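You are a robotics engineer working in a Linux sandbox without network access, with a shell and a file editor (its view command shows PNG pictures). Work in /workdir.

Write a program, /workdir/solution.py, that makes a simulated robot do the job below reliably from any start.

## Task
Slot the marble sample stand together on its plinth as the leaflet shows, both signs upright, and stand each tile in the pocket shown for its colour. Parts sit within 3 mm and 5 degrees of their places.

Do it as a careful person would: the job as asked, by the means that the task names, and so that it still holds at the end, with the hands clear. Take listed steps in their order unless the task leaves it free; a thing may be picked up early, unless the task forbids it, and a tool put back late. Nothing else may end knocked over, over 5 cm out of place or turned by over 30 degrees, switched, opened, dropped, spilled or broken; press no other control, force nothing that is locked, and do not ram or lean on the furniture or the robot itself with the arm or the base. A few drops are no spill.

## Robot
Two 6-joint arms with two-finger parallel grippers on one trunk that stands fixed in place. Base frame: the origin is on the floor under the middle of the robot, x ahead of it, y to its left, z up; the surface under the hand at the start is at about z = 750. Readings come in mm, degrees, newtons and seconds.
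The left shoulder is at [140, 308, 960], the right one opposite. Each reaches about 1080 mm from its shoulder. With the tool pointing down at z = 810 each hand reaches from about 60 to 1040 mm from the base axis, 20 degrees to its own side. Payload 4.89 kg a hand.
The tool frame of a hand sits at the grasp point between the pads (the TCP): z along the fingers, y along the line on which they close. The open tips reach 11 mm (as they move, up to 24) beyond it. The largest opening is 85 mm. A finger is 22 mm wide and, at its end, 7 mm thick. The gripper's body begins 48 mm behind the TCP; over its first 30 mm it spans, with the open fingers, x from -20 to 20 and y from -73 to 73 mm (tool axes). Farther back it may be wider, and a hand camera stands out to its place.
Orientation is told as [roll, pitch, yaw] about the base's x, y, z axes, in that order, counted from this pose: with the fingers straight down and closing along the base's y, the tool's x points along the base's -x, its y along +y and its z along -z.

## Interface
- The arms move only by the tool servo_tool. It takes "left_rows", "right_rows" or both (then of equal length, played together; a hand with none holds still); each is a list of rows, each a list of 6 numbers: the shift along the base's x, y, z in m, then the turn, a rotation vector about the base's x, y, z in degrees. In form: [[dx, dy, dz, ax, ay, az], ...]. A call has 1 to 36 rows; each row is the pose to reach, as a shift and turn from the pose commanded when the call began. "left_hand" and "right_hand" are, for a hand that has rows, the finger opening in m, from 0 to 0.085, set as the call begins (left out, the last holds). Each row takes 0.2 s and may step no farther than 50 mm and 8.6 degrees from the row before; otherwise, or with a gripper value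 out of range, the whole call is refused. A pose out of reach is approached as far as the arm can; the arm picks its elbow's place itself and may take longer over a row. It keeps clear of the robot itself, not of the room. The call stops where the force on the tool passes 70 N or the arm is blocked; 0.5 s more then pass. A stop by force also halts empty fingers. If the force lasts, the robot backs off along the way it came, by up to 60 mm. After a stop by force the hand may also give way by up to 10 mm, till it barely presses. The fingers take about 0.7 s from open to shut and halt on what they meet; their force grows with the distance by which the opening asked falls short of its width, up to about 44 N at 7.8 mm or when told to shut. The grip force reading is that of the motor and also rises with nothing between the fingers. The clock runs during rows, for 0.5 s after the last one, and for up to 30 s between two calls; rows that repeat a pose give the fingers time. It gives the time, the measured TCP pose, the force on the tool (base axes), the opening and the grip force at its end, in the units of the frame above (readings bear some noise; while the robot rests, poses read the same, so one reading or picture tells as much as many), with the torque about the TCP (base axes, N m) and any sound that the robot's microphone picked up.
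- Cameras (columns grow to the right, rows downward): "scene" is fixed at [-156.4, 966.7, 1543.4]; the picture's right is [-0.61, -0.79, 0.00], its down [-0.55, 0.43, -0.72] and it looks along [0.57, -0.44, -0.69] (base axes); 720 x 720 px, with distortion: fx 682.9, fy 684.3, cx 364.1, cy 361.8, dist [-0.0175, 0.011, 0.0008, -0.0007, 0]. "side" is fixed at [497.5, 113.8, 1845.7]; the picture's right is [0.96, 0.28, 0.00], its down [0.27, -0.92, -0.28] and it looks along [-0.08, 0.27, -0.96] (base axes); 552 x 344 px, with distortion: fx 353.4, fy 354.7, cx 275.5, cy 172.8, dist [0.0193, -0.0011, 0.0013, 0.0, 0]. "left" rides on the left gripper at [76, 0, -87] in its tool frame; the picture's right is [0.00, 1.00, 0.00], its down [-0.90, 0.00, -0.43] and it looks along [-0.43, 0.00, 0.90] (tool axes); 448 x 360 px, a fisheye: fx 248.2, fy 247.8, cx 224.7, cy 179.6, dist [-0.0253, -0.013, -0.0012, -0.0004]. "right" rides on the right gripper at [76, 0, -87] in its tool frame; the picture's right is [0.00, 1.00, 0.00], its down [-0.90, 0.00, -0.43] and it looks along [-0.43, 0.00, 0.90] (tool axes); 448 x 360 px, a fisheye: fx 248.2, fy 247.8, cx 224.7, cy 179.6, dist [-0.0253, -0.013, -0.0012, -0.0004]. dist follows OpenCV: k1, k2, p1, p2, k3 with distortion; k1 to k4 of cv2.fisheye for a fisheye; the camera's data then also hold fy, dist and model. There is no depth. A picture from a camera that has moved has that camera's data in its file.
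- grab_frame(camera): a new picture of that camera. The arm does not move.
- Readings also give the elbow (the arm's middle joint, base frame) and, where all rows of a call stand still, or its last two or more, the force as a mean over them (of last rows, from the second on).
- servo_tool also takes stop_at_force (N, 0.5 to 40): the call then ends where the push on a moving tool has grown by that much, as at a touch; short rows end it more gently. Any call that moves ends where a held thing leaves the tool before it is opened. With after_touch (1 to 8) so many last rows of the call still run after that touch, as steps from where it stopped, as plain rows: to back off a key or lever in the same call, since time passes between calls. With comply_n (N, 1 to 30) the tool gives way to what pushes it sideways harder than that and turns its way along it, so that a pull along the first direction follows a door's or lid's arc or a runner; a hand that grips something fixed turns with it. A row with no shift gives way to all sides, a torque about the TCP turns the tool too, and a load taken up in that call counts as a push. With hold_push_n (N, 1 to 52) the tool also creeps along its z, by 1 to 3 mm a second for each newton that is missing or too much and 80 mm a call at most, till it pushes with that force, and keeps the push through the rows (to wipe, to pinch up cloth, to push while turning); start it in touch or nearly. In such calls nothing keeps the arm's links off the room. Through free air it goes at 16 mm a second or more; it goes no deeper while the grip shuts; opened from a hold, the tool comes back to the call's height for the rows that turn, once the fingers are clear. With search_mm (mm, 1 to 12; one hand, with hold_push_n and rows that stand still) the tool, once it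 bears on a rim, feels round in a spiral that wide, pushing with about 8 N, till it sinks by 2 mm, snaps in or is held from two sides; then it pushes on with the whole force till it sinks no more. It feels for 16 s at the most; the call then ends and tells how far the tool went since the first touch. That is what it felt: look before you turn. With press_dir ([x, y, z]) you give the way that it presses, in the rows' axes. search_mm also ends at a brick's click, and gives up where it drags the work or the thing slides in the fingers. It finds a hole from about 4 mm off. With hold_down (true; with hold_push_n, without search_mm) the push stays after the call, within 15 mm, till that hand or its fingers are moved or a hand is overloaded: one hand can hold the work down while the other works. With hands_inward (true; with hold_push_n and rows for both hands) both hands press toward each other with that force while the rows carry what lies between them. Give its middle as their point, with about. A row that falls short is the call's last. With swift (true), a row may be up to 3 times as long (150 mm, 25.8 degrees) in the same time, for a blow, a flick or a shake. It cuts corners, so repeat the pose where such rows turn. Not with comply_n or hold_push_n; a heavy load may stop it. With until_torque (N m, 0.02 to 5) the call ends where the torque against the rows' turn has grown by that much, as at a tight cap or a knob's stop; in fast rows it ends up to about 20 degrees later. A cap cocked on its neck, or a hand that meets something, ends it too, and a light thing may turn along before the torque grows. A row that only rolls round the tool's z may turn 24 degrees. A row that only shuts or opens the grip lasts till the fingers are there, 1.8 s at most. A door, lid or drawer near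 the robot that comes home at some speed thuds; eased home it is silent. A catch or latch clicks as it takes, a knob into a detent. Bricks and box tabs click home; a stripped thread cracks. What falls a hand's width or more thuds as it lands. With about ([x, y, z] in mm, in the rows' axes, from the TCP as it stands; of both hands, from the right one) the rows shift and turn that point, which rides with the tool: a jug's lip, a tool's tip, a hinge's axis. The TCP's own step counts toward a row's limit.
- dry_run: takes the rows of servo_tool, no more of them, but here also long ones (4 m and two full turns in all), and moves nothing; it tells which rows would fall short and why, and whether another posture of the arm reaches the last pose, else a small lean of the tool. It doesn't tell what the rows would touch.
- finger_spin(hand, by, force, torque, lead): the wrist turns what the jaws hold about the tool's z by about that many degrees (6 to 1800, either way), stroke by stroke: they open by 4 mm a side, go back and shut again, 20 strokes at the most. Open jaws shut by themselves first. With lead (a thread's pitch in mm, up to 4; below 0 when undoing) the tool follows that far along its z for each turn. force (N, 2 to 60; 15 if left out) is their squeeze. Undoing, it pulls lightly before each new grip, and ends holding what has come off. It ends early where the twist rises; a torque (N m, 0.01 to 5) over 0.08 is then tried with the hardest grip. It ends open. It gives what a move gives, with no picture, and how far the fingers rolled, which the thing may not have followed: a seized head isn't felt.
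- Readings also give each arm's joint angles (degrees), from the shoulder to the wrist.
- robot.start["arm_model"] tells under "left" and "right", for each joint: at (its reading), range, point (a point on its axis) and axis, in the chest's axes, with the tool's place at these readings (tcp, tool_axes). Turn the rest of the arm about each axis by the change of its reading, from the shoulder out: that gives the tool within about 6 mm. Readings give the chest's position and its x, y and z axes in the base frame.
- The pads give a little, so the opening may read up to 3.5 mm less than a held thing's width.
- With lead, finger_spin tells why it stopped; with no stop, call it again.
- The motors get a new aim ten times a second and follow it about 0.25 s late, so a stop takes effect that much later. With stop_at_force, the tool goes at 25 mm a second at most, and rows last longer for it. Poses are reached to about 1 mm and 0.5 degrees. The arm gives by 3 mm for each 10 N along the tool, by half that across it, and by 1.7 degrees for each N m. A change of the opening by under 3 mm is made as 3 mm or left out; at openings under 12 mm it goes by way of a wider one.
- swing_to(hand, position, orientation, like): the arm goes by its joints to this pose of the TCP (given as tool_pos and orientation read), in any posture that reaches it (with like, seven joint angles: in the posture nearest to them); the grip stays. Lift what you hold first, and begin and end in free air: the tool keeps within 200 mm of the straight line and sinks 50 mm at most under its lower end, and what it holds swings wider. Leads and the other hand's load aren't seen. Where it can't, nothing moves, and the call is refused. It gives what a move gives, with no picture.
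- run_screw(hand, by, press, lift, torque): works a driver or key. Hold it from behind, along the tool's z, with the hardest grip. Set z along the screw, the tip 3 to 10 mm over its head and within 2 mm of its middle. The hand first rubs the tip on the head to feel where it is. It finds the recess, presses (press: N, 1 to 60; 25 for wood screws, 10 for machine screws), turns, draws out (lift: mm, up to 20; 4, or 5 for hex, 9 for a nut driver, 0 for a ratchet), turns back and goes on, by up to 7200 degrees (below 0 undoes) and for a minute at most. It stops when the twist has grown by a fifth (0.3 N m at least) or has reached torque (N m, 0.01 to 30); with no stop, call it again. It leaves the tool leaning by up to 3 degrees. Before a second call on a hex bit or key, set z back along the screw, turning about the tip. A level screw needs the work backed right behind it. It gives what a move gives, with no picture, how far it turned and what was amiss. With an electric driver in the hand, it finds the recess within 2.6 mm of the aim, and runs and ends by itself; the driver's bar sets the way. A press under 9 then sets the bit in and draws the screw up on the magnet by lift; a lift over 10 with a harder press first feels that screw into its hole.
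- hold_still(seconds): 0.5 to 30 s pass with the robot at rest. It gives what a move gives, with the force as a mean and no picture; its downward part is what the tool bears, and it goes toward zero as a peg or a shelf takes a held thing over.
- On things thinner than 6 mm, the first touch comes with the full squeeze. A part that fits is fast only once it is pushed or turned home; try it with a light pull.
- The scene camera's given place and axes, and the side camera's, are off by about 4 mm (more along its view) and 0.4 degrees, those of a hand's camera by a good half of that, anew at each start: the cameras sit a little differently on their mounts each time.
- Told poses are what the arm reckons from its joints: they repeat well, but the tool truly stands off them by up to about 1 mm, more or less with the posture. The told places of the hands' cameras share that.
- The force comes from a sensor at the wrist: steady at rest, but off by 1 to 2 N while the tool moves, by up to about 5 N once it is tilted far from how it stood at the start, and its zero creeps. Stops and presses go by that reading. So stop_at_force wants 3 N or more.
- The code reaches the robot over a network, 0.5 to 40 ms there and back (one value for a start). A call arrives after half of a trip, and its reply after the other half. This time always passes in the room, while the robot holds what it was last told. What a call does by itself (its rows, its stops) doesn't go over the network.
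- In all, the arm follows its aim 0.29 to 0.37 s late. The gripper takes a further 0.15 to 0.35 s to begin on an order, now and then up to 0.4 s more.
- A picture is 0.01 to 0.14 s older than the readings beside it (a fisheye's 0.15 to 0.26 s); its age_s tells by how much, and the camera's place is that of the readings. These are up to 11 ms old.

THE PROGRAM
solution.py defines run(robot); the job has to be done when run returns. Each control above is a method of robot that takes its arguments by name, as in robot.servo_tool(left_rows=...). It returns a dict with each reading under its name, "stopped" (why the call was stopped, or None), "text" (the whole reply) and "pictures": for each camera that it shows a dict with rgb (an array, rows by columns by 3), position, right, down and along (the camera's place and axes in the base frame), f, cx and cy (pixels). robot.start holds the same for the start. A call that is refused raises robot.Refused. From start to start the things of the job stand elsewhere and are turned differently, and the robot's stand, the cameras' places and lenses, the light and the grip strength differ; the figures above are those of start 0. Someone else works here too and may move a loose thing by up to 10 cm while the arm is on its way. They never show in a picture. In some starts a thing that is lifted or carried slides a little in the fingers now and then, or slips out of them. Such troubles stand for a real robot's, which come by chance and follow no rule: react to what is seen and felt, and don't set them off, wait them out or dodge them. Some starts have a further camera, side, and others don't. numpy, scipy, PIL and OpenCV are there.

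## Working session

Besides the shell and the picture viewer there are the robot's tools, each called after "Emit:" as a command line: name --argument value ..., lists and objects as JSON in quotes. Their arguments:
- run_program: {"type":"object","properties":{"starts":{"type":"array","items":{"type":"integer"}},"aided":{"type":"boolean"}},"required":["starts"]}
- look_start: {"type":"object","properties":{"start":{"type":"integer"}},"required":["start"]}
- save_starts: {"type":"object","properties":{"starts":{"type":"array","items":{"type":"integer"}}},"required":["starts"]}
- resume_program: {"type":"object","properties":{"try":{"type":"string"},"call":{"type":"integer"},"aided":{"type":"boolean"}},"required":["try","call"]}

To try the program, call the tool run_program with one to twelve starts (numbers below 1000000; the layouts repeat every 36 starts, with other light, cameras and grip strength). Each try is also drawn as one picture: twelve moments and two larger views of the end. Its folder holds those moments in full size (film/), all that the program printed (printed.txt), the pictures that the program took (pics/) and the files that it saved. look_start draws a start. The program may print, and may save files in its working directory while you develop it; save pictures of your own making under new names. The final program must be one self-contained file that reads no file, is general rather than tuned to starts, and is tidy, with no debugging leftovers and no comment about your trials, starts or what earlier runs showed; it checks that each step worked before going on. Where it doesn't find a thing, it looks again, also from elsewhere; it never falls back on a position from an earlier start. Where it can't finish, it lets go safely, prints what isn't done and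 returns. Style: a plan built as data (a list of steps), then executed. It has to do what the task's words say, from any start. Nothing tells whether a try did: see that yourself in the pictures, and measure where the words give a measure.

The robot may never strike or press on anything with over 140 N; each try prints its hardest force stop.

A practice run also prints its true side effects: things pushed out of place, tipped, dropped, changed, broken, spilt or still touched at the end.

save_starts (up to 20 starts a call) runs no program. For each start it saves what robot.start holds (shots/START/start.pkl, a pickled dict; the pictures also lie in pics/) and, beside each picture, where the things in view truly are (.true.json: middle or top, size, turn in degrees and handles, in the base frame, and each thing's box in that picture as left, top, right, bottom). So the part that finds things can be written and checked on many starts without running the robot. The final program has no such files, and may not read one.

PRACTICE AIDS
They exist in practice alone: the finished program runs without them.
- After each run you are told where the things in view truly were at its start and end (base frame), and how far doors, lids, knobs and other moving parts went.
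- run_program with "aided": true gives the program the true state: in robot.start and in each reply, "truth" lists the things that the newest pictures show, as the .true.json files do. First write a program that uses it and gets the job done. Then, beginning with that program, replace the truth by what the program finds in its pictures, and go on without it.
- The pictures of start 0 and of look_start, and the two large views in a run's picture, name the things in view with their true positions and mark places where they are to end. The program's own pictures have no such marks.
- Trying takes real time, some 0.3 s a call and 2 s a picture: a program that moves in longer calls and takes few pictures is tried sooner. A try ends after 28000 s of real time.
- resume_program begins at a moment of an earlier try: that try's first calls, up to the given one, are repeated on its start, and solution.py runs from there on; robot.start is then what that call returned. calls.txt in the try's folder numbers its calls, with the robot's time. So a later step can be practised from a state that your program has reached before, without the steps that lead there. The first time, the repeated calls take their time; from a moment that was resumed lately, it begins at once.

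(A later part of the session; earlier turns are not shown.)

```bash
cd /workdir; sed -n 112,146p src/d_vision.py; cat src/e_world.py
```

```text
        layers = np.stack([strength * np.maximum(np.cos(2 * (angle - np.pi * k / BINS)), 0) ** 2
                           for k in range(BINS)], axis=-1).astype(np.float32)
        levels = []
        for fade, steps in ((0.85, 5), (0.75, 3), (0.55, 2)):
            spread = layers
            for k in range(steps):
                kernel = cv2.getStructuringElement(cv2.MORPH_RECT if k % 2 else cv2.MORPH_CROSS, (3, 3))
                spread = np.maximum(spread, fade * cv2.dilate(spread, kernel))
            levels.append((255 * cv2.GaussianBlur(spread, (0, 0), 0.6)).astype(np.uint8))
        return levels


def likeness(pixels, colour):
    """How well the pixels match a colour under any likely light, from 0 to 1."""
    colour = np.array(colour, np.float32)
    gain = np.clip(pixels @ colour / (colour @ colour), 0.42, 2.1)[..., None]
    error = pixels - gain * colour
    washed_out = (pixels.max(axis=-1) > 235) & (colour.max() > 130)
    spread = 4 + np.where(washed_out, 0.2, 0.085) * gain[..., 0] * np.linalg.norm(colour)
    return np.exp(-0.5 * dot(error, error) / spread ** 2).astype(np.float32)


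class Finder:
    """Scores and improves guesses (x, y, z, yaw) at where a part rests in one attitude."""

    def __init__(self, kind, rest, views, heights, random, taken=()):
        self.rest, self.views, self.heights, self.random = rest, views, np.array(heights, float), random
        shape, rotation = kind.shape, rest[:3, :3]
        self.period = 180 if any(abs(rotation[2] @ axis) > 0.99 for axis in kind.flips) else 360
        points, normals = apply(rest, shape.points), shape.normals @ rotation.T
        skin, skin_normals = apply(rest, shape.skin), shape.skin_normals @ rotation.T
        lowest = points[:, 2].min() + min(0.3 * np.ptp(points[:, 2]), TRAY_SLOT + 1)
        solids = blocks(shape.boxes, rest)
        eyes = [apply(rest, shape.centre) + 400 * turn(a * Z) @ (0.6, 0, 0.8) for a in range(0, 360, 45)]

# ---------------------------------------------------------------- the robot's picture of the table


class World:
    """The things as far as they are known, and safe ways for the arms among them."""

    def __init__(self, robot):
        self.robot, self.random = robot, np.random.default_rng(0)
        self.arms = [Arm(robot, 'left'), Arm(robot, 'right')]
        self.plinth, self.leaflet = Thing('plinth', PLINTH), Thing('leaflet', LEAFLET)
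        self.trays = [Thing('tray', kind) for kind in TRAYS]
        self.parts = ([Thing('brass plate', PLATE), Thing('header sign', HEADER)]
                      + [Thing('side', SIDE) for _ in range(2)] + [Thing('rail', RAIL) for _ in range(3)]
                      + [Thing(f'{colour} tile', kind) for colour, kind in TILES.items()])
        self.table = TABLE_Z

    @property
    def things(self):
        return [thing for thing in (self.plinth, self.leaflet, *self.trays, *self.parts) if thing.known]

    @property
    def loose(self):
        return [part for part in self.parts if part.known and part.parent is None]

    @property
    def unfitted(self):
        return [part for part in self.parts if part.parent is None]

    @property
    def fitted(self):
        return [part for part in self.parts if part.parent is self.plinth]

    @property
    def surveyed(self):
        return all(part.known for part in self.parts)

    @property
    def working(self):
        return [arm for arm in self.arms if arm.calibrated]

    def held(self, arm):
        return next((part for part in self.parts if part.parent is arm), None)

    def nearest(self, spot):
        return min(self.arms, key=lambda arm: np.linalg.norm(arm.base - spot))

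    def overlaps(self, thing, others):
        """Whether the thing would be inside one of the others; parts may be sunk in a tray."""
        solids = [other.solids for other in others
                  if not any(a.kind in TRAYS and b.kind.holds for a, b in ((thing, other), (other, thing)))]
        return bool(solids) and clearance(thing.solids, np.vstack(solids)) < -2.5

    def resting(self, part):
        """The pose close to the part's own in which it rests flat on the table, on a tray or in a tray's slot, if any."""
        axes, top = part.pose[:3, :3].T, frame((*part.centre[:2], part.heights.max()))
        up = max([*axes, *-axes], key=lambda axis: axis[2])
        flat = top @ frame(rotation=turn(unit(np.cross(up, Z)) * angle_between(up, Z))) @ inverse(top) @ part.pose
        on_tray = [np.all(np.abs(apply(inverse(tray.pose), part.centre)[:2]) < tray.kind.shape.size[:2] / 2 + 10)
                   for tray in self.trays if tray.known]
        levels = [TRAY_TOP - TRAY_SLOT, TRAY_TOP] * (any(on_tray) or len(on_tray) < 2) + [0] * (not any(on_tray))
        rises = self.table + np.array(levels) - apply(flat, part.kind.shape.corners)[:, 2].min()
        rise = min(rises, key=abs)
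        return [shifted(flat, rise * Z)] if abs(rise) < 6 and angle_between(up, Z) < 7 else []

    def slab(self, top):
        return blocks([span((-3000, 3000), (-3000, 3000), (0, top))])

    def obstacles(self, arm, without=None, parked=False):
        """Everything that this arm must keep off; parked takes the other arm to be at its home."""
        other = self.arms[1 - self.arms.index(arm)]
        floor = self.table + (0 if all(tray.known for tray in self.trays) else TRAY_TOP)
        return np.vstack([self.slab(floor if self.leaflet.known else self.table + 260),
                          other.solids(other.home if parked else other.pose, gripper(FULL_OPENING, 4))]
                         + [thing.solids for thing in self.things if thing is not without and thing.parent is not arm])

    def route(self, arm, goal, opening):
        """Rows up, across as low as is safe, and down to the goal; the way down is given apart."""
        start, load, fixed = arm.aim, self.held(arm), self.obstacles(arm)
        hand = np.vstack([gripper(round(opening)), gripper(round(arm.opening))[:10]])
        if load:
            hand = np.vstack([hand, blocks(load.kind.shape.boxes, load.local)])
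        top = max([self.table + (0 if self.surveyed else 160)] + [part.heights.max() for part in self.loose])
        far = np.linalg.norm(goal[:2, 3] - start[:2, 3]) > 40
        below = np.vstack([fixed, self.slab(min(top, self.table + 160))]) if far else fixed

        def free(poses, solids, room):
            sweeps = np.diff(poses[:, :3, 3], axis=0, append=poses[-1:, :3, 3])
            return clearance(arm.solids(poses, hand), solids, sweeps, room + 1).min() > room

        for level in np.arange(min(start[2, 3], goal[2, 3]), self.table + 520, 12):
            ends = [shifted(pose, max(level - pose[2, 3], 0) * Z) for pose in (start, goal)]
            up, down = (np.array([a] + line(a, b, 40)) for a, b in ((start, ends[0]), (ends[1], goal)))
            if not all(np.allclose(arm.within_reach(leg), leg) or free(arm.within_reach(leg), fixed, 0) for leg in (up, down)):
                continue
            for long_way in (False, True):
                across = arm.within_reach(np.array([ends[0]] + swing(*ends, long_way)))
                roll = arm.posture(across)['roll']
                if (np.abs(np.diff(roll)).max() < 60 and arm.slack(across).min() > min(0, *arm.slack(across[[0, -1]])) - 1
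                        and free(across, below, (22 if load else 12) if far or gap(*ends)[1] > 10 else 0)):
                    rows = [*arm.within_reach(up[1:]), *across[1:]], list(arm.within_reach(down[1:]))
                    return [[row for a, b in zip([first] + leg, leg) if sum(gap(a, b)) > 0.01 for row in line(a, b, 49, 8.4)]
                            for first, leg in zip((start, across[-1]), rows)]
        return None

    def park(self, arm):
        if gap(arm.aim, arm.home)[0] > 20:
            way = self.route(arm, arm.home, arm.opening)
            if way is None:
                raise NoWay(f'the {arm.name} arm finds no way back')
            arm.go(way[0] + way[1])

    def travel(self, arm, goal, opening=None, stay_above=False):
        """Takes the hand to the goal, or to the safe height over it, with the other arm out of the way."""
        self.park(self.arms[1 - self.arms.index(arm)])
        way = self.route(arm, goal, arm.opening if opening is None else opening)
        if way is None:
            raise NoWay(f'the {arm.name} arm finds no free way')
        arm.go(way[0] + ([] if stay_above else way[1]), opening, rest=2)
        arm.settle()

    def look(self, arm):
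        return View(self.robot.grab_frame(camera=arm.name)['pictures'][arm.name], arm)

    def viewpoints(self, arm, target, distance, sight=-Z, roll=None):
        """Poses from which the hand's camera sees the target, the best first, each with its cost."""
        tilts = [np.zeros(3)] + [tilt * turn(a * Z) @ X for tilt in (12, 24, 36, 48) for a in range(0, 360, 30)]
        rotations = (turn(tilts)[:, None] @ turn(np.arange(0, 360, 20)[:, None] * Z) @ TOOL_DOWN).reshape(-1, 3, 3)
        lines = rotations @ turn(-15 * Y) @ Z
        poses = frame(target - distance * lines - rotations @ CAMERA_MOUNT[:3, 3], rotations)
        rolls = arm.posture(poses)['roll']
        costs = angle_between(lines, sight) + 0.3 * angle_between(rotations[:, :, 2], -Z)
        costs += 0.08 * np.abs(rolls - arm.posture(arm.aim)['roll']) if roll is None else 0.5 * np.abs(rolls - roll)
        order = np.argsort(costs)
        order = order[arm.slack(poses[order]) > 4][:150]
        fixed = np.vstack([self.obstacles(arm, parked=True), self.slab(self.table + (60 if self.surveyed else 160))])
        room = clearance(arm.solids(poses[order], gripper(FULL_OPENING)), fixed, limit=20) if len(order) else []
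        return [(costs[k], poses[k]) for k, spare in zip(order, room) if spare > 15]

    def inspect(self, target, distance, arms=None, **wishes):
        """A picture of the target by the arm that is best placed for it, or None."""
        options = [(cost + 15 * (gap(arm.aim, arm.home)[0] < 20), arm, pose)
                   for arm in arms or self.working for cost, pose in self.viewpoints(arm, target, distance, **wishes)[:3]]
        for _, arm, pose in sorted(options, key=lambda option: option[0]):
            try:
                self.travel(arm, pose, None if self.held(arm) else FULL_OPENING)
                return self.look(arm)
            except NoWay:
                continue
        return None
```

```bash
cd /workdir; cat src/f_scout.py
```

```text
# ---------------------------------------------------------------- finding things

LOOSE = np.array([3, 3, 2, 3, 3, 3])
LEVEL = np.array([3, 3, 0.3, 0.05, 0.05, 3])
MOUNTED = np.array([2.5, 2.5, 2.5, 0.25, 0.25, 0.25])
AS_SEEN = np.array([1.5, 1.5, 0.8, 0.15, 0.15, 0.5])
AS_EXPECTED = np.array([0.3, 0.3, 0.1, 0.05, 0.05, 0.2])
GRIPPED = np.array([0.6, 0.3, 0.6, 0.4, 0.5, 0.4])
SLID = np.array([3, 0.3, 3, 0.4, 3, 0.4])
SEATED = np.array([0.35, 0.35, 0.02, 0.02, 0.02, 0.15])
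CONVINCING, DOUBTFUL, WORK_RADIUS = 0.53, 0.35, 520


def grid(step, count):
    return [(x, y, 0) for x, y in itertools.product(step * np.arange(-count, count + 1), repeat=2)]


def ring(middle, radius, count):
    return [middle + radius * turn(360 * k / count * Z) @ X for k in range(count)]


class Scout:
    """Finds things in pictures and keeps the world up to date."""

    def __init__(self, world):
        self.world, self.vouched = world, None

    def freedom(self, thing):
        return LOOSE if thing.kind.holds or thing.kind is LEAFLET else LEVEL

    def judge(self, thing, views, freedom):
        """Fits a guess to the pictures and tells how well they bear it out, from 0 to 1."""
        near = [thing] + [other for other in self.world.things if other is not thing and other.near(thing, 150)]
        support, length = refine(views, near, {thing: freedom}, (3, 2, 1.5, 1.5))[thing]
        colours, areas = surface(thing, views, near)
        thing.shown = np.median(colours, axis=0)
        return support * length / (length + 30) * np.average(likeness(colours, thing.kind.colour), weights=areas) ** 0.4

    def settle(self, part, views):
        """Fits a loose part to the pictures, resting flat unless they speak against that; gives the merit."""
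        fits = []
        for pose, freedom, bonus in [(part.pose, LOOSE, 0)] + [(flat, LEVEL, 0.15) for flat in self.world.resting(part)]:
            part.local = pose
            merit = self.judge(part, views, freedom)
            fits.append((merit + bonus, merit, part.local))
        _, merit, part.local = max(fits, key=lambda fit: fit[0])
        return merit

    def sightings(self, kind, views, around, radius, rests):
        """Guesses at things of a kind that are not known yet, each with its merit."""
        world = self.world
        heights = kind.levels if rests == 1 else (0, TRAY_TOP - TRAY_SLOT, TRAY_TOP)
        taken = [thing for thing in world.things if thing.kind.colour == kind.colour]
        scored = [pair for rest in kind.rests[:max(rests, 1 + (kind is RAIL))] for pair in
                  Finder(kind, rest, views, np.add(heights, world.table), world.random, taken).search(around, radius)]
        guesses = [Thing('guess', kind, pose) for score, pose in sorted(scored, key=lambda pair: -pair[0]) if score > 0.15]
        guesses = [guess for guess in guesses if not world.overlaps(guess, world.things)]
        return [(self.judge(guess, views, self.freedom(guess)), guess) for guess in guesses[:4 + 4 * (rests > 1) + 4 * (kind is RAIL)]]

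    def find(self, wanted, regions, rests=1):
        """Looks for the wanted things that are not known; each region is pictures, a spot and a radius round it."""
        kinds = dict.fromkeys(thing.kind for thing in wanted if not thing.known)
        seen = [sighting for kind in kinds for region in regions for sighting in self.sightings(kind, *region, rests)]
        known = [Thing('guess', thing.kind, thing.pose, shown=thing.shown) for thing in wanted if thing.known]
        taken = list(known)
        for merit, guess in sorted(seen, key=lambda sighting: -sighting[0]):
            places, filled = (sum(thing.kind.shape is guess.kind.shape for thing in group) for group in (wanted, taken))
            if merit > CONVINCING and filled < places and not self.world.overlaps(guess, taken):
                taken.append(guess)
        if len(taken) > len(known):
            costs = [[colour_gap(guess.shown, thing.kind.colour) ** 2 if guess.kind.shape is thing.kind.shape else 1e6
                      for thing in wanted] for guess in taken]
            for thing in wanted:
                thing.local = None
            for i, j in zip(*linear_sum_assignment(costs)):
                wanted[j].put(taken[i].pose)
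                wanted[j].shown = taken[i].shown
            return self.find(wanted, regions, rests)
        return all(thing.known for thing in wanted)

    def views_of(self, spot, distance=310, heading=None, arms=None):
        """Two pictures of a spot, from opposite sides."""
        aside = 0.3 * turn((self.world.random.uniform(0, 360) if heading is None else heading) * Z) @ X
        views = [self.world.inspect(spot, distance, arms, sight=unit(sign * aside - Z)) for sign in (-1, 1)]
        return [view for view in views if view]

    def seek(self, wanted, around):
        """Looks for lost things at a spot, then round it, then all over the work."""
        world = self.world
        around = np.array([*around[:2], world.table + 20])
        spots = [around, *ring(around, 170, 5), *(thing.centre for thing in (*world.trays, world.plinth) if thing.known)]
        middle = world.plinth.centre if world.plinth.known else around
        return any(self.find(wanted, [(self.views_of(spot), spot, 250)], rests=6)
                   for spot in spots if np.linalg.norm(spot - middle) < WORK_RADIUS)

    def best_fit(self, thing, view, shifts):
        """The pose that suits one picture best, of those reached from each of some shifts in the thing's own axes."""
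        guesses = [Thing('guess', thing.kind, thing.pose @ frame(shift)) for shift in shifts]

        def support(guess):
            return refine([view], [guess], {guess: LOOSE}, (3, 2, 1.5, 1.5))[guess][0]

        return max(guesses, key=support).pose

    def adjust(self, views):
        """Fits the cameras' mounts and all that is known to the pictures at once."""
        freedom = {thing: self.freedom(thing) for thing in self.world.things}
        self.world.plinth.local[2, 3] = self.world.table
        refine(views, list(freedom), freedom | {view.camera: MOUNTED / 3 for view in views}, (3, 2, 1.5, 1.5))

    def calibrate(self, arm, views):
        """Finds how the hand's camera sits and what colour cast it has, from its pictures of the plinth."""
        plinth, corners = self.world.plinth, PLINTH.shape.corners
        seen = [inverse(view.pose) @ self.best_fit(plinth, view, grid(4, 2)) for view in views]
        doubts = np.concatenate([MOUNTED, LEVEL / (10 if self.world.working else 1)])

        def changed(change):
            return [frame(pose[:3, 3] + part[:3], turn(part[3:]) @ pose[:3, :3])
                    for pose, part in zip((CAMERA_MOUNT, plinth.pose), (change * doubts).reshape(2, 6))]

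        def errors(change):
            mount, pose = changed(change)
            misses = [apply(view.tool @ mount @ local, corners) - apply(pose, corners) for view, local in zip(views, seen)]
            return np.concatenate([np.ravel(misses * np.array([1, 1, 0.4])), change])

        arm.camera.local, plinth.local = changed(least_squares(errors, np.zeros(12)).x)
        gain = PLINTH.colour / np.median(surface(plinth, views, [plinth])[0], axis=0).clip(1)
        arm.balance, arm.calibrated = np.clip(gain / gain.mean(), 0.8, 1.25), True
        for view in views:
            view.rgb *= np.float32(arm.balance)

    def overview(self, arm, spot, rolls=(-60, 70), distance=430):
        views = [self.world.inspect(spot, distance, [arm], roll=roll) for roll in rolls]
        return [view for view in views if view]

    def find_plinth(self):
        """Finds the plinth, first where the fixed cameras show it; gives the pictures that the hand took of it."""
        world, pictures = self.world, self.world.robot.start['pictures']
        middle = np.array([600, 0, world.table])
        scored = [pair for name in ('scene', 'side') if name in pictures for pair in sorted(
            Finder(PLINTH, PLINTH.rests[0], [View(pictures[name])], [world.table], world.random).search(middle, 900),
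            key=lambda pair: -pair[0])[:1]]
        for spot in [pose[:3, 3] for score, pose in scored if score > 0.25] + [middle + y * Y for y in (0, 350, -350)]:
            arm = world.nearest(spot)
            views = self.overview(arm, spot)
            if any(self.find([world.plinth], [([view], spot, 350)]) for view in views):
                self.calibrate(arm, views)
                world.plinth.local = None
                if self.find([world.plinth], [(views, spot, 350)]):
                    return views
        raise Trouble('the plinth is not to be seen')

    def wooden_patches(self, views):
        """The middles of the two places round the plinth that look most like a tray."""
        steps = np.arange(-560.0, 561, 10)
        offsets = np.stack(np.broadcast_arrays(steps[:, None], steps, TRAY_TOP - PLINTH_TOP / 2), axis=-1)
        wood, seen = np.zeros((2, len(steps), len(steps)))
        for view in views:
            pixels = view.project(self.world.plinth.centre + offsets)
            wood += view.framed(pixels) * likeness(view.colours(pixels), TRAYS[0].colour)
            seen += view.framed(pixels)
        wood = cv2.GaussianBlur(wood / np.maximum(seen, 1), (0, 0), 7) * (np.linalg.norm(offsets, axis=-1) < 440)
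        for _ in TRAYS:
            best = offsets[np.unravel_index(wood.argmax(), wood.shape)]
            wood[np.linalg.norm(offsets - best, axis=-1) < 330] = 0
            yield self.world.plinth.centre + best

    def survey(self):
        """Finds the plinth, the leaflet, the trays and the parts."""
        world = self.world
        views = self.find_plinth()
        centre, regions = world.plinth.centre, []
        for spot in [None, *ring(centre, 130, 4)]:
            views += [] if spot is None else self.overview(world.nearest(centre), spot, [0])
            if self.find([world.leaflet], [(views[-2:], centre, 480)]):
                break
        else:
            raise Trouble('the leaflet is not to be seen')
        for spot in sorted(self.wooden_patches(views), key=lambda spot: not world.nearest(spot).calibrated):
            arm = world.nearest(spot)
            if not arm.calibrated:
                own = self.overview(arm, centre)
                self.calibrate(arm, own)
                views += own
            close = self.views_of(spot, 330, 90 + np.degrees(np.arctan2(*(spot - centre)[1::-1])), [arm])
            regions.append((views[:2] + close, spot, 280))
            views += close
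        self.adjust(views)
        self.find(world.parts, regions)
        self.find(world.trays, [(pictures, spot, 120) for pictures, spot, _ in regions])
        for _, spot, _ in regions:
            if not all(part.known for part in world.parts):
                self.seek(world.parts, spot)
        for arm in sorted(world.working, key=lambda arm: arm is world.nearest(centre)):
            views += self.overview(arm, centre, (75, -75), 215)
        self.adjust(views)
        for part in world.loose:
            self.settle(part, views)

    def read_leaflet(self):
        """The colours of the tiles in the leaflet's view from above, in rows from the front."""
        world, leaflet, names = self.world, self.world.leaflet, list(TILES)
        cells = CHART_SCALE * np.array([[(x + along, y + SIDE_Y, 0) for along in (-12, -6, 0, 6, 12)]
                                        for y, _ in SEATS for x in POCKETS_X])
        for distance, aside in ((240, 0), (280, 0.3), (280, -0.3), (330, 0)):
            spot = leaflet.pose[:3, 3]
            view = world.inspect(spot, distance, sight=unit(aside * leaflet.pose[:3, 0] - leaflet.pose[:3, 2] - Z))
            if view is None:
                continue
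            leaflet.put(self.best_fit(leaflet, view, grid(6, 1)))
            colours = np.median(view.colours(view.project(apply(leaflet.pose, cells))), axis=1)
            gaps = np.array([[colour_gap(colour, TILES[name].colour) for name in names] for colour in colours])
            cell, order = linear_sum_assignment(gaps ** 2)
            if np.count_nonzero(gaps.argmin(axis=1) == order) >= 8 and gaps[cell, order].max() < 6:
                return np.take(names, order).reshape(len(SEATS), -1).tolist()
        raise Trouble('the leaflet cannot be read')

    def find_missing(self):
        for part in self.world.unfitted:
            if not part.known and part.last_seen is not None:
                self.seek(self.world.unfitted, part.last_seen)

    def confirm(self, part, views):
        """Fits a loose part to the pictures, and makes sure from the last one that neither it nor a neighbour has gone."""
        self.settle(part, views)
        near = [other for other in self.world.loose if other.near(part, 30)]
        fits = refine(views[-1:], self.world.things, {other: AS_EXPECTED for other in near}, (1.5, 1.5))
        gone = [other for other in near if fits[other][0] < 0.2 and fits[other][1] > 150]
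        if self.judge(part, views[-1:], AS_EXPECTED) < DOUBTFUL:
            gone.append(part)
        for other in set(gone):
            other.forget()
        if gone:
            raise Changed(f'the {gone[-1].name} is not where it was')

    def fit_stand(self, views, pose):
        """Fits the plinth, from this pose on, and the parts on it to the pictures; tells how well they match."""
        world = self.world
        world.plinth.local = frame((*pose[:2, 3], world.table), turn(np.degrees(np.arctan2(*pose[1::-1, 0])) * Z))
        fits = refine(views, world.things, {world.plinth: AS_SEEN} | {part: SEATED for part in world.fitted})
        supports, lengths = np.transpose([fits[thing] for thing in (world.plinth, *world.fitted)])
        return supports @ lengths / (lengths.sum() + 30)

    def follow_stand(self, view):
        """Fits the stand to the picture; if it does not show there, it is looked for from above."""
        world, plinth = self.world, self.world.plinth
        before, layout = plinth.pose, [part.local for part in world.fitted]

        def merit(views, pose):
            for part, local in zip(world.fitted, layout):
                part.local = local
            return self.fit_stand(views, pose)

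        if merit([view], before) > DOUBTFUL or self.vouched == len(layout):
            return
        views = self.views_of(plinth.centre, 330)
        found = Finder(PLINTH, PLINTH.rests[0], views, [world.table], world.random).search(plinth.centre, 200)
        guesses = [before @ frame(shift) for shift in grid(6, 1)] + [pose @ turned for _, pose in found
                                                                     for turned in (np.eye(4), frame(rotation=turn(180 * Z)))]
        if merit(views, max(guesses, key=lambda pose: merit(views, pose))) < DOUBTFUL:
            plinth.local = before
        if max(gap(plinth.pose, before)) < 3:
            self.vouched = len(layout)
        raise Changed('the stand did not show where it was expected')

    def follow_held(self, view, part):
        """Fits the held part to the picture: as it was gripped, unless it shows clearly that it has slid."""
        gripped, pads = part.local, frame((0, 0, tip_reach(part.parent.holding) - 10))
        part.shown = np.median(surface(part, [view], [part])[0], axis=0).clip(1)

        def fit(pose, freedom, radii):
            part.local = pose
            support = refine([view], [part], {part: freedom}, radii)[part][0]
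            return support - 0.01 * sum(gap(part.local @ inverse(gripped) @ pads, pads)), part.local

        slides = [pads @ frame((x, 0, z), turn(angle * Y)) @ inverse(pads) @ gripped
                  for x, z, angle in itertools.product((-5, 0, 5), (-5, 0, 5, 10), (-7, 0, 7))]
        loose, slid = max((fit(pose, SLID, (7, 4, 2, 1.5, 1.5)) for pose in slides), key=lambda pair: pair[0])
        firm, part.local = fit(gripped, GRIPPED, (3, 2, 1.5, 1.5))
        if loose > firm + 0.08:
            part.local = slid
        return max(loose, firm)

    def measure(self, arm):
        """Fits the held part and the stand to one picture, so that they are known well against each other."""
        view = self.world.look(arm)
        self.follow_held(view, self.world.held(arm))
        self.follow_stand(view)

    def check_seat(self, step, views):
        """Whether the step's part shows at its place; if it shows clearly next to it, it is loose. None if neither is sure."""
        world, part, expected, fits = self.world, step.part, step.part.local, []
        for rises in [(0, 0)] + [ends for rim in step.rims for ends in ((rim, rim), (0, rim), (rim, 0))]:
            part.local = nudged(expected, step.points, np.outer(rises, Z))
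            merit = self.judge(part, views, LOOSE / 2)
            distance, angle = gap(*(pose @ frame(part.kind.shape.centre) for pose in (part.local, step.place)))
            fits.append((merit, distance < 2.5 and angle < 4, part.local))
        merit, seated, local = max(fits, key=lambda fit: fit[0] + 0.06 * fit[1])
        part.local = expected
        if seated and merit > DOUBTFUL:
            self.fit_stand(views, world.plinth.pose)
            return True
        if merit > CONVINCING:
            part.put(world.plinth.pose @ local)
            return False
        return None

    def seated(self, step, view=None):
        """Checks a part that has been let go, from other sides if need be; one that is not seated is loose again."""
        world, part = self.world, step.part
        face = part.pose[:3, part.kind.shape.size.argmin()]
        face = face * np.sign(face @ (part.centre - world.nearest(part.centre).base))
        looks = (world.inspect(part.centre, 220, sight=unit(turn(angle * Z) @ face * 0.7 - Z)) for angle in (0, 180, 60))
        for view in filter(None, itertools.chain([view], looks)):
            self.follow_stand(view)
            verdict = self.check_seat(step, [view])
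            if verdict is not None:
                return verdict
        part.forget()
        return False
```

```bash
cd /workdir; cat src/g_grips.py src/h_plan.py
```

```text
# ---------------------------------------------------------------- choosing grips

SMALLEST_PAD, WORST = 110.0, 1e3


def opening_for(width, spare=4.5):
    return round(max(width + spare, 14.0), 1)


def hand_solids(width):
    """The hand, both shut on a part of that width and just open."""
    return np.vstack([gripper(opening_for(width)), gripper(width)[:10]])


def shows_slide(shape, tool):
    """Whether the hand's camera sees an edge of the held part that runs from one finger's side to the other's."""
    camera = tool @ CAMERA_MOUNT
    points = shape.points[np.abs(shape.tangents @ tool[:3, 1]) > 0.9]
    _, down, along = apply(inverse(camera), points).T
    points = points[(down > -0.72 * along) & (down < 0.5 * along)]
    return not hidden(blocks(shape.boxes), camera[:3, 3], points).all()


class Grips:
    """The ways to hold a kind of part: tool poses in the part's frame, with their widths and costs."""

    def __init__(self, kind):
        boxes, found = kind.shape.boxes, []
        pad = np.stack(np.meshgrid(np.arange(-10, 11, 2.0), 0, -np.arange(0.5, 37, 1.0)), axis=-1).reshape(-1, 3)
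        for axis, spots in kind.holds:
            k = axis.argmax()
            for spot, sign, angle in itertools.product(spots, (-1, 1), np.arange(0, 360, 7.5)):
                way = turn(angle * axis) @ np.roll(axis, 1)
                rotation = np.column_stack([np.cross(sign * axis, way), sign * axis, way])
                points = spot + pad @ rotation.T
                over = np.delete((points[:, None] > boxes[:, 0]) & (points[:, None] < boxes[:, 1]), k, axis=2).all(axis=2)
                lows = np.where(over, boxes[:, 0, k], np.inf).min(axis=1)
                highs = np.where(over, boxes[:, 1, k], -np.inf).max(axis=1)
                width, touching = highs.max() - lows.min(), (lows == lows.min()) & (highs == highs.max())
                if 0 < width < FULL_OPENING - 10 and 2 * touching.sum() >= SMALLEST_PAD:
                    tip = spot + axis * (lows.min() + width / 2 - spot[k])
                    lever = points[touching].mean(axis=0) - kind.pivot
                    cost = 3 * max(1 - touching.sum() / 220, 0) ** 2 + (np.linalg.norm(np.delete(lever, k)) / 55) ** 2
                    found.append((frame(tip - tip_reach(width) * way, rotation), round(width, 1), cost))
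        tools, widths, costs = map(np.array, zip(*found))
        free = np.zeros(len(tools), bool)
        for width in set(widths):
            hand = np.delete(hand_solids(width), [0, 5, 17, 22], axis=0)
            free[widths == width] = clearance(moved(hand, tools[widths == width]), blocks(boxes), limit=2) > 1
        self.tools, self.widths = tools[free], widths[free]
        self.costs = costs[free] + [1.5 * (not shows_slide(kind.shape, tool)) for tool in self.tools]

    def add(self, tool, width):
        nearest = self.widths[np.abs(self.widths - width).argmin()]
        self.tools, self.widths = np.vstack([self.tools, [tool]]), np.append(self.widths, nearest)
        self.costs = np.append(self.costs, 2.0)


@cache
def grips_of(kind):
    return Grips(kind)


@dataclass
class Transfer:
    """One pick and put: the hold is the tool's pose in the part's frame; the part is let go so far above its target."""
    arm: Arm
    hold: np.ndarray
    width: float
    target: np.ndarray
    drop: float
    final: bool
    cost: float


class Planner:
    """Finds how to take one part to a goal: at once, or by setting it down on the way for another grip."""

    def __init__(self, world, part):
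        self.world, self.part, self.grips = world, part, copy.copy(grips_of(part.kind))
        self.held = np.zeros(len(self.grips.costs), bool)
        if part.parent:
            self.grips.add(inverse(part.local), round(part.parent.holding))
            self.held = np.append(self.held, True)
        self.fixed = {arm: world.obstacles(arm, without=part, parked=True) for arm in world.working}

    def strain(self, arm, tools):
        """What reach and tilt cost at these tool poses."""
        tilt = angle_between(tools[..., :3, 2], -Z)
        slack = np.minimum(arm.slack(tools), arm.slack(shifted(tools, 40 * Z)) + 1)
        return np.where((slack > 2) & (tilt < 100), (tilt / 42) ** 2 + np.maximum(12 - slack, 0) / 6, WORST)

    def rate(self, arm, pose, so_far):
        """Adds to each grip's cost what it takes to come down to the part at that pose, and to go up again."""
        tools = pose @ self.grips.tools
        costs = so_far + self.strain(arm, tools)
        for width in set(self.grips.widths):
            chosen = (self.grips.widths == width) & (costs < WORST)
            if chosen.any():
                room = clearance(arm.solids(tools[chosen], hand_solids(width)), self.fixed[arm], 250 * Z, limit=5)
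                costs[chosen] += np.where(room + self.held[chosen] > 0, 1.5 * (1 - room / 5) ** 2, WORST)
        return costs

    def finishes(self, arm, goal, drops, so_far):
        """For each grip its least cost with the put at the goal, and the target and drop that give it."""
        ways = [(goal @ symmetry, drop) for symmetry in self.part.kind.symmetries for drop in drops]
        costs, back = [], self.world.plinth.pose[:3, 1]
        for target, drop in ways:
            cameras = (target @ self.grips.tools @ CAMERA_MOUNT)[:, :3, 3]
            behind = np.clip((cameras - goal[:3, 3]) @ back / 60, 0, 1)
            turning = gap(target, self.part.pose)[1] / 180 if self.part.parent else 0
            costs.append(self.rate(arm, shifted(target, drop * Z), so_far + 3 * behind + drop / 5 + turning))
        return np.min(costs, axis=0), [ways[k] for k in np.argmin(costs, axis=0)]

    def transfer(self, arm, costs, target, drop, final):
        best = costs.argmin()
        return Transfer(arm, self.grips.tools[best], self.grips.widths[best], target, drop, final, costs[best])

    def bare_spots(self, count=6):
        """Spots on the bare table between the trays, the plinth and the leaflet, the roomiest first."""
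        world = self.world
        things = [thing for thing in world.things if thing is not self.part]
        corners = np.vstack([apply(thing.pose, thing.kind.shape.corners) for thing in things if not thing.kind.holds])
        hull = cv2.convexHull(np.float32(corners[corners[:, 2] < world.table + 25, :2]))
        spots = world.plinth.pose[:3, 3] + np.array(grid(15, 24))
        spots = spots[[cv2.pointPolygonTest(hull, tuple(spot[:2]), True) > 15 for spot in spots]]
        posts = beam(spots + Z, spots + 2 * Z, 1, 1, X)[:, None]
        rooms = clearance(posts, np.vstack([thing.solids for thing in things]), 40 * Z, limit=70)
        for _ in range(count):
            best = rooms.argmax()
            if rooms[best] > 15:
                yield spots[best]
            rooms[np.linalg.norm(spots - spots[best], axis=1) < 60] = 0

    def stages(self):
        """Poses in which the part could stand by itself on the bare table, each with its cost."""
        poses, costs = zip(*[(frame(spot, turn(yaw * Z)) @ rest, 4 / tipping) for spot in self.bare_spots()
                             for rest, tipping in self.part.kind.stands for yaw in range(0, 360, 15)] or [(np.eye(4), WORST)])
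        others = np.vstack([thing.solids for thing in self.world.things if thing is not self.part])
        room = clearance(moved(blocks([self.part.kind.shape.bounds]), np.array(poses)), others, 200 * Z, limit=40)
        return np.array(poses)[room > 12], (costs + 2 * (1 - room / 40))[room > 12]

    def by_stage(self, picks, goal, drops):
        """The first of two transfers; failing that, one to a stage from which the search can start afresh."""
        arms, tools, (poses, bases) = list(picks), self.grips.tools, self.stages()
        puts = {arm: self.finishes(arm, goal, drops, self.grips.costs)[0] for arm in arms}

        def hope(ends):
            bounds = [(self.strain(arm, poses[:, None] @ tools[few]) + ends[arm][few]).min(axis=1)
                      for arm in arms for few in [np.argsort(ends[arm])[:240:2]]]
            return np.min(bounds, axis=0)

        options = []
        for k in np.argsort(bases + hope(picks) + np.minimum(hope(puts), WORST / 2))[:60]:
            first = min((self.transfer(arm, self.rate(arm, poses[k], picks[arm]), poses[k], 0, False) for arm in arms),
                        key=lambda transfer: transfer.cost)
            if first.cost < WORST:
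                second = min(self.rate(arm, poses[k], puts[arm]).min() for arm in arms)
                first.cost += bases[k] + min(second, WORST / 2 + 20 * self.world.random.random())
                options.append(first)
                if sum(option.cost < WORST / 2 for option in options) >= 10:
                    break
        return options

    def plan(self, goal, drops=(0,)):
        """The next transfer on the way to the goal, or None."""
        part = self.part
        picks = {arm: np.where(self.held & (arm is part.parent), 0, WORST) if part.parent else
                 self.rate(arm, part.pose, self.grips.costs) for arm in self.world.working}
        options = []
        for arm, so_far in picks.items():
            costs, ways = self.finishes(arm, goal, drops, so_far)
            options.append(self.transfer(arm, costs, *ways[costs.argmin()], True))
        if min(option.cost for option in options) > 14 and min(costs.min() for costs in picks.values()) < WORST:
            options += self.by_stage(picks, goal, drops)
        best = min(options, key=lambda option: option.cost + 6 * (not option.final))
        return best if best.cost < WORST else None
# ---------------------------------------------------------------- the plan


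@dataclass(eq=False)
class Step:
    """One part to fit. Its place is told from the plinth; rims are the heights above it at which it can catch.

    It bears on the parts of earlier steps (or on the plinth, for None) at the two points given with them.
    """
    label: str
    kind: Kind
    place: np.ndarray
    rims: tuple
    bearings: tuple
    drops: tuple = (0,)
    part: Thing = None

    @property
    def points(self):
        return np.array([point for _, point in self.bearings])


def make_plan(colours):
    """The steps in the leaflet's order; colours holds the tiles' names in rows from the front."""
    foot = PLINTH_TOP - SIDE_SLOT
    plate = Step('the brass plate', PLATE, frame((0, PLATE_Y, PLINTH_TOP - PLATE_SLOT)), (PLATE_SLOT,),
                 ((None, -40 * X), (None, 40 * X)))
    sides = [Step(f'the {name} side', SIDE, frame((x, SIDE_Y, foot)), (SIDE_SLOT,), ((None, -60 * Y), (None, 60 * Y)))
             for name, x in (('left', -SIDE_X), ('right', SIDE_X))]
    on_sides = ((sides[0], -SIDE_X * X), (sides[1], SIDE_X * X))
    rails = [Step(f'the {name} rail', RAIL, frame((0, SIDE_Y + y, foot + z - NOTCH)), (2 * NOTCH, NOTCH), on_sides)
             for name, (y, z) in zip(('front', 'middle', 'back'), SEATS)]
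    header = Step('the header sign', HEADER, frame((0, SIDE_Y + FORK[0], foot + FORK[1] - NOTCH)),
                  (SIDE.shape.size[2] - FORK[1] + NOTCH, NOTCH), on_sides)
    tiles = [Step(f'the {row[k]} tile', TILES[row[k]], rail.place @ frame((POCKETS_X[k], 0, RAIL.shape.size[2] - POCKET)),
                  (POCKET,), ((rail, -25 * X), (rail, 25 * X)), drops=(0, 4, 8))
             for rail, row in zip(rails[::-1], colours[::-1]) for k in (0, 2, 1)]
    return [plate, *sides, *rails, header, *tiles]
```

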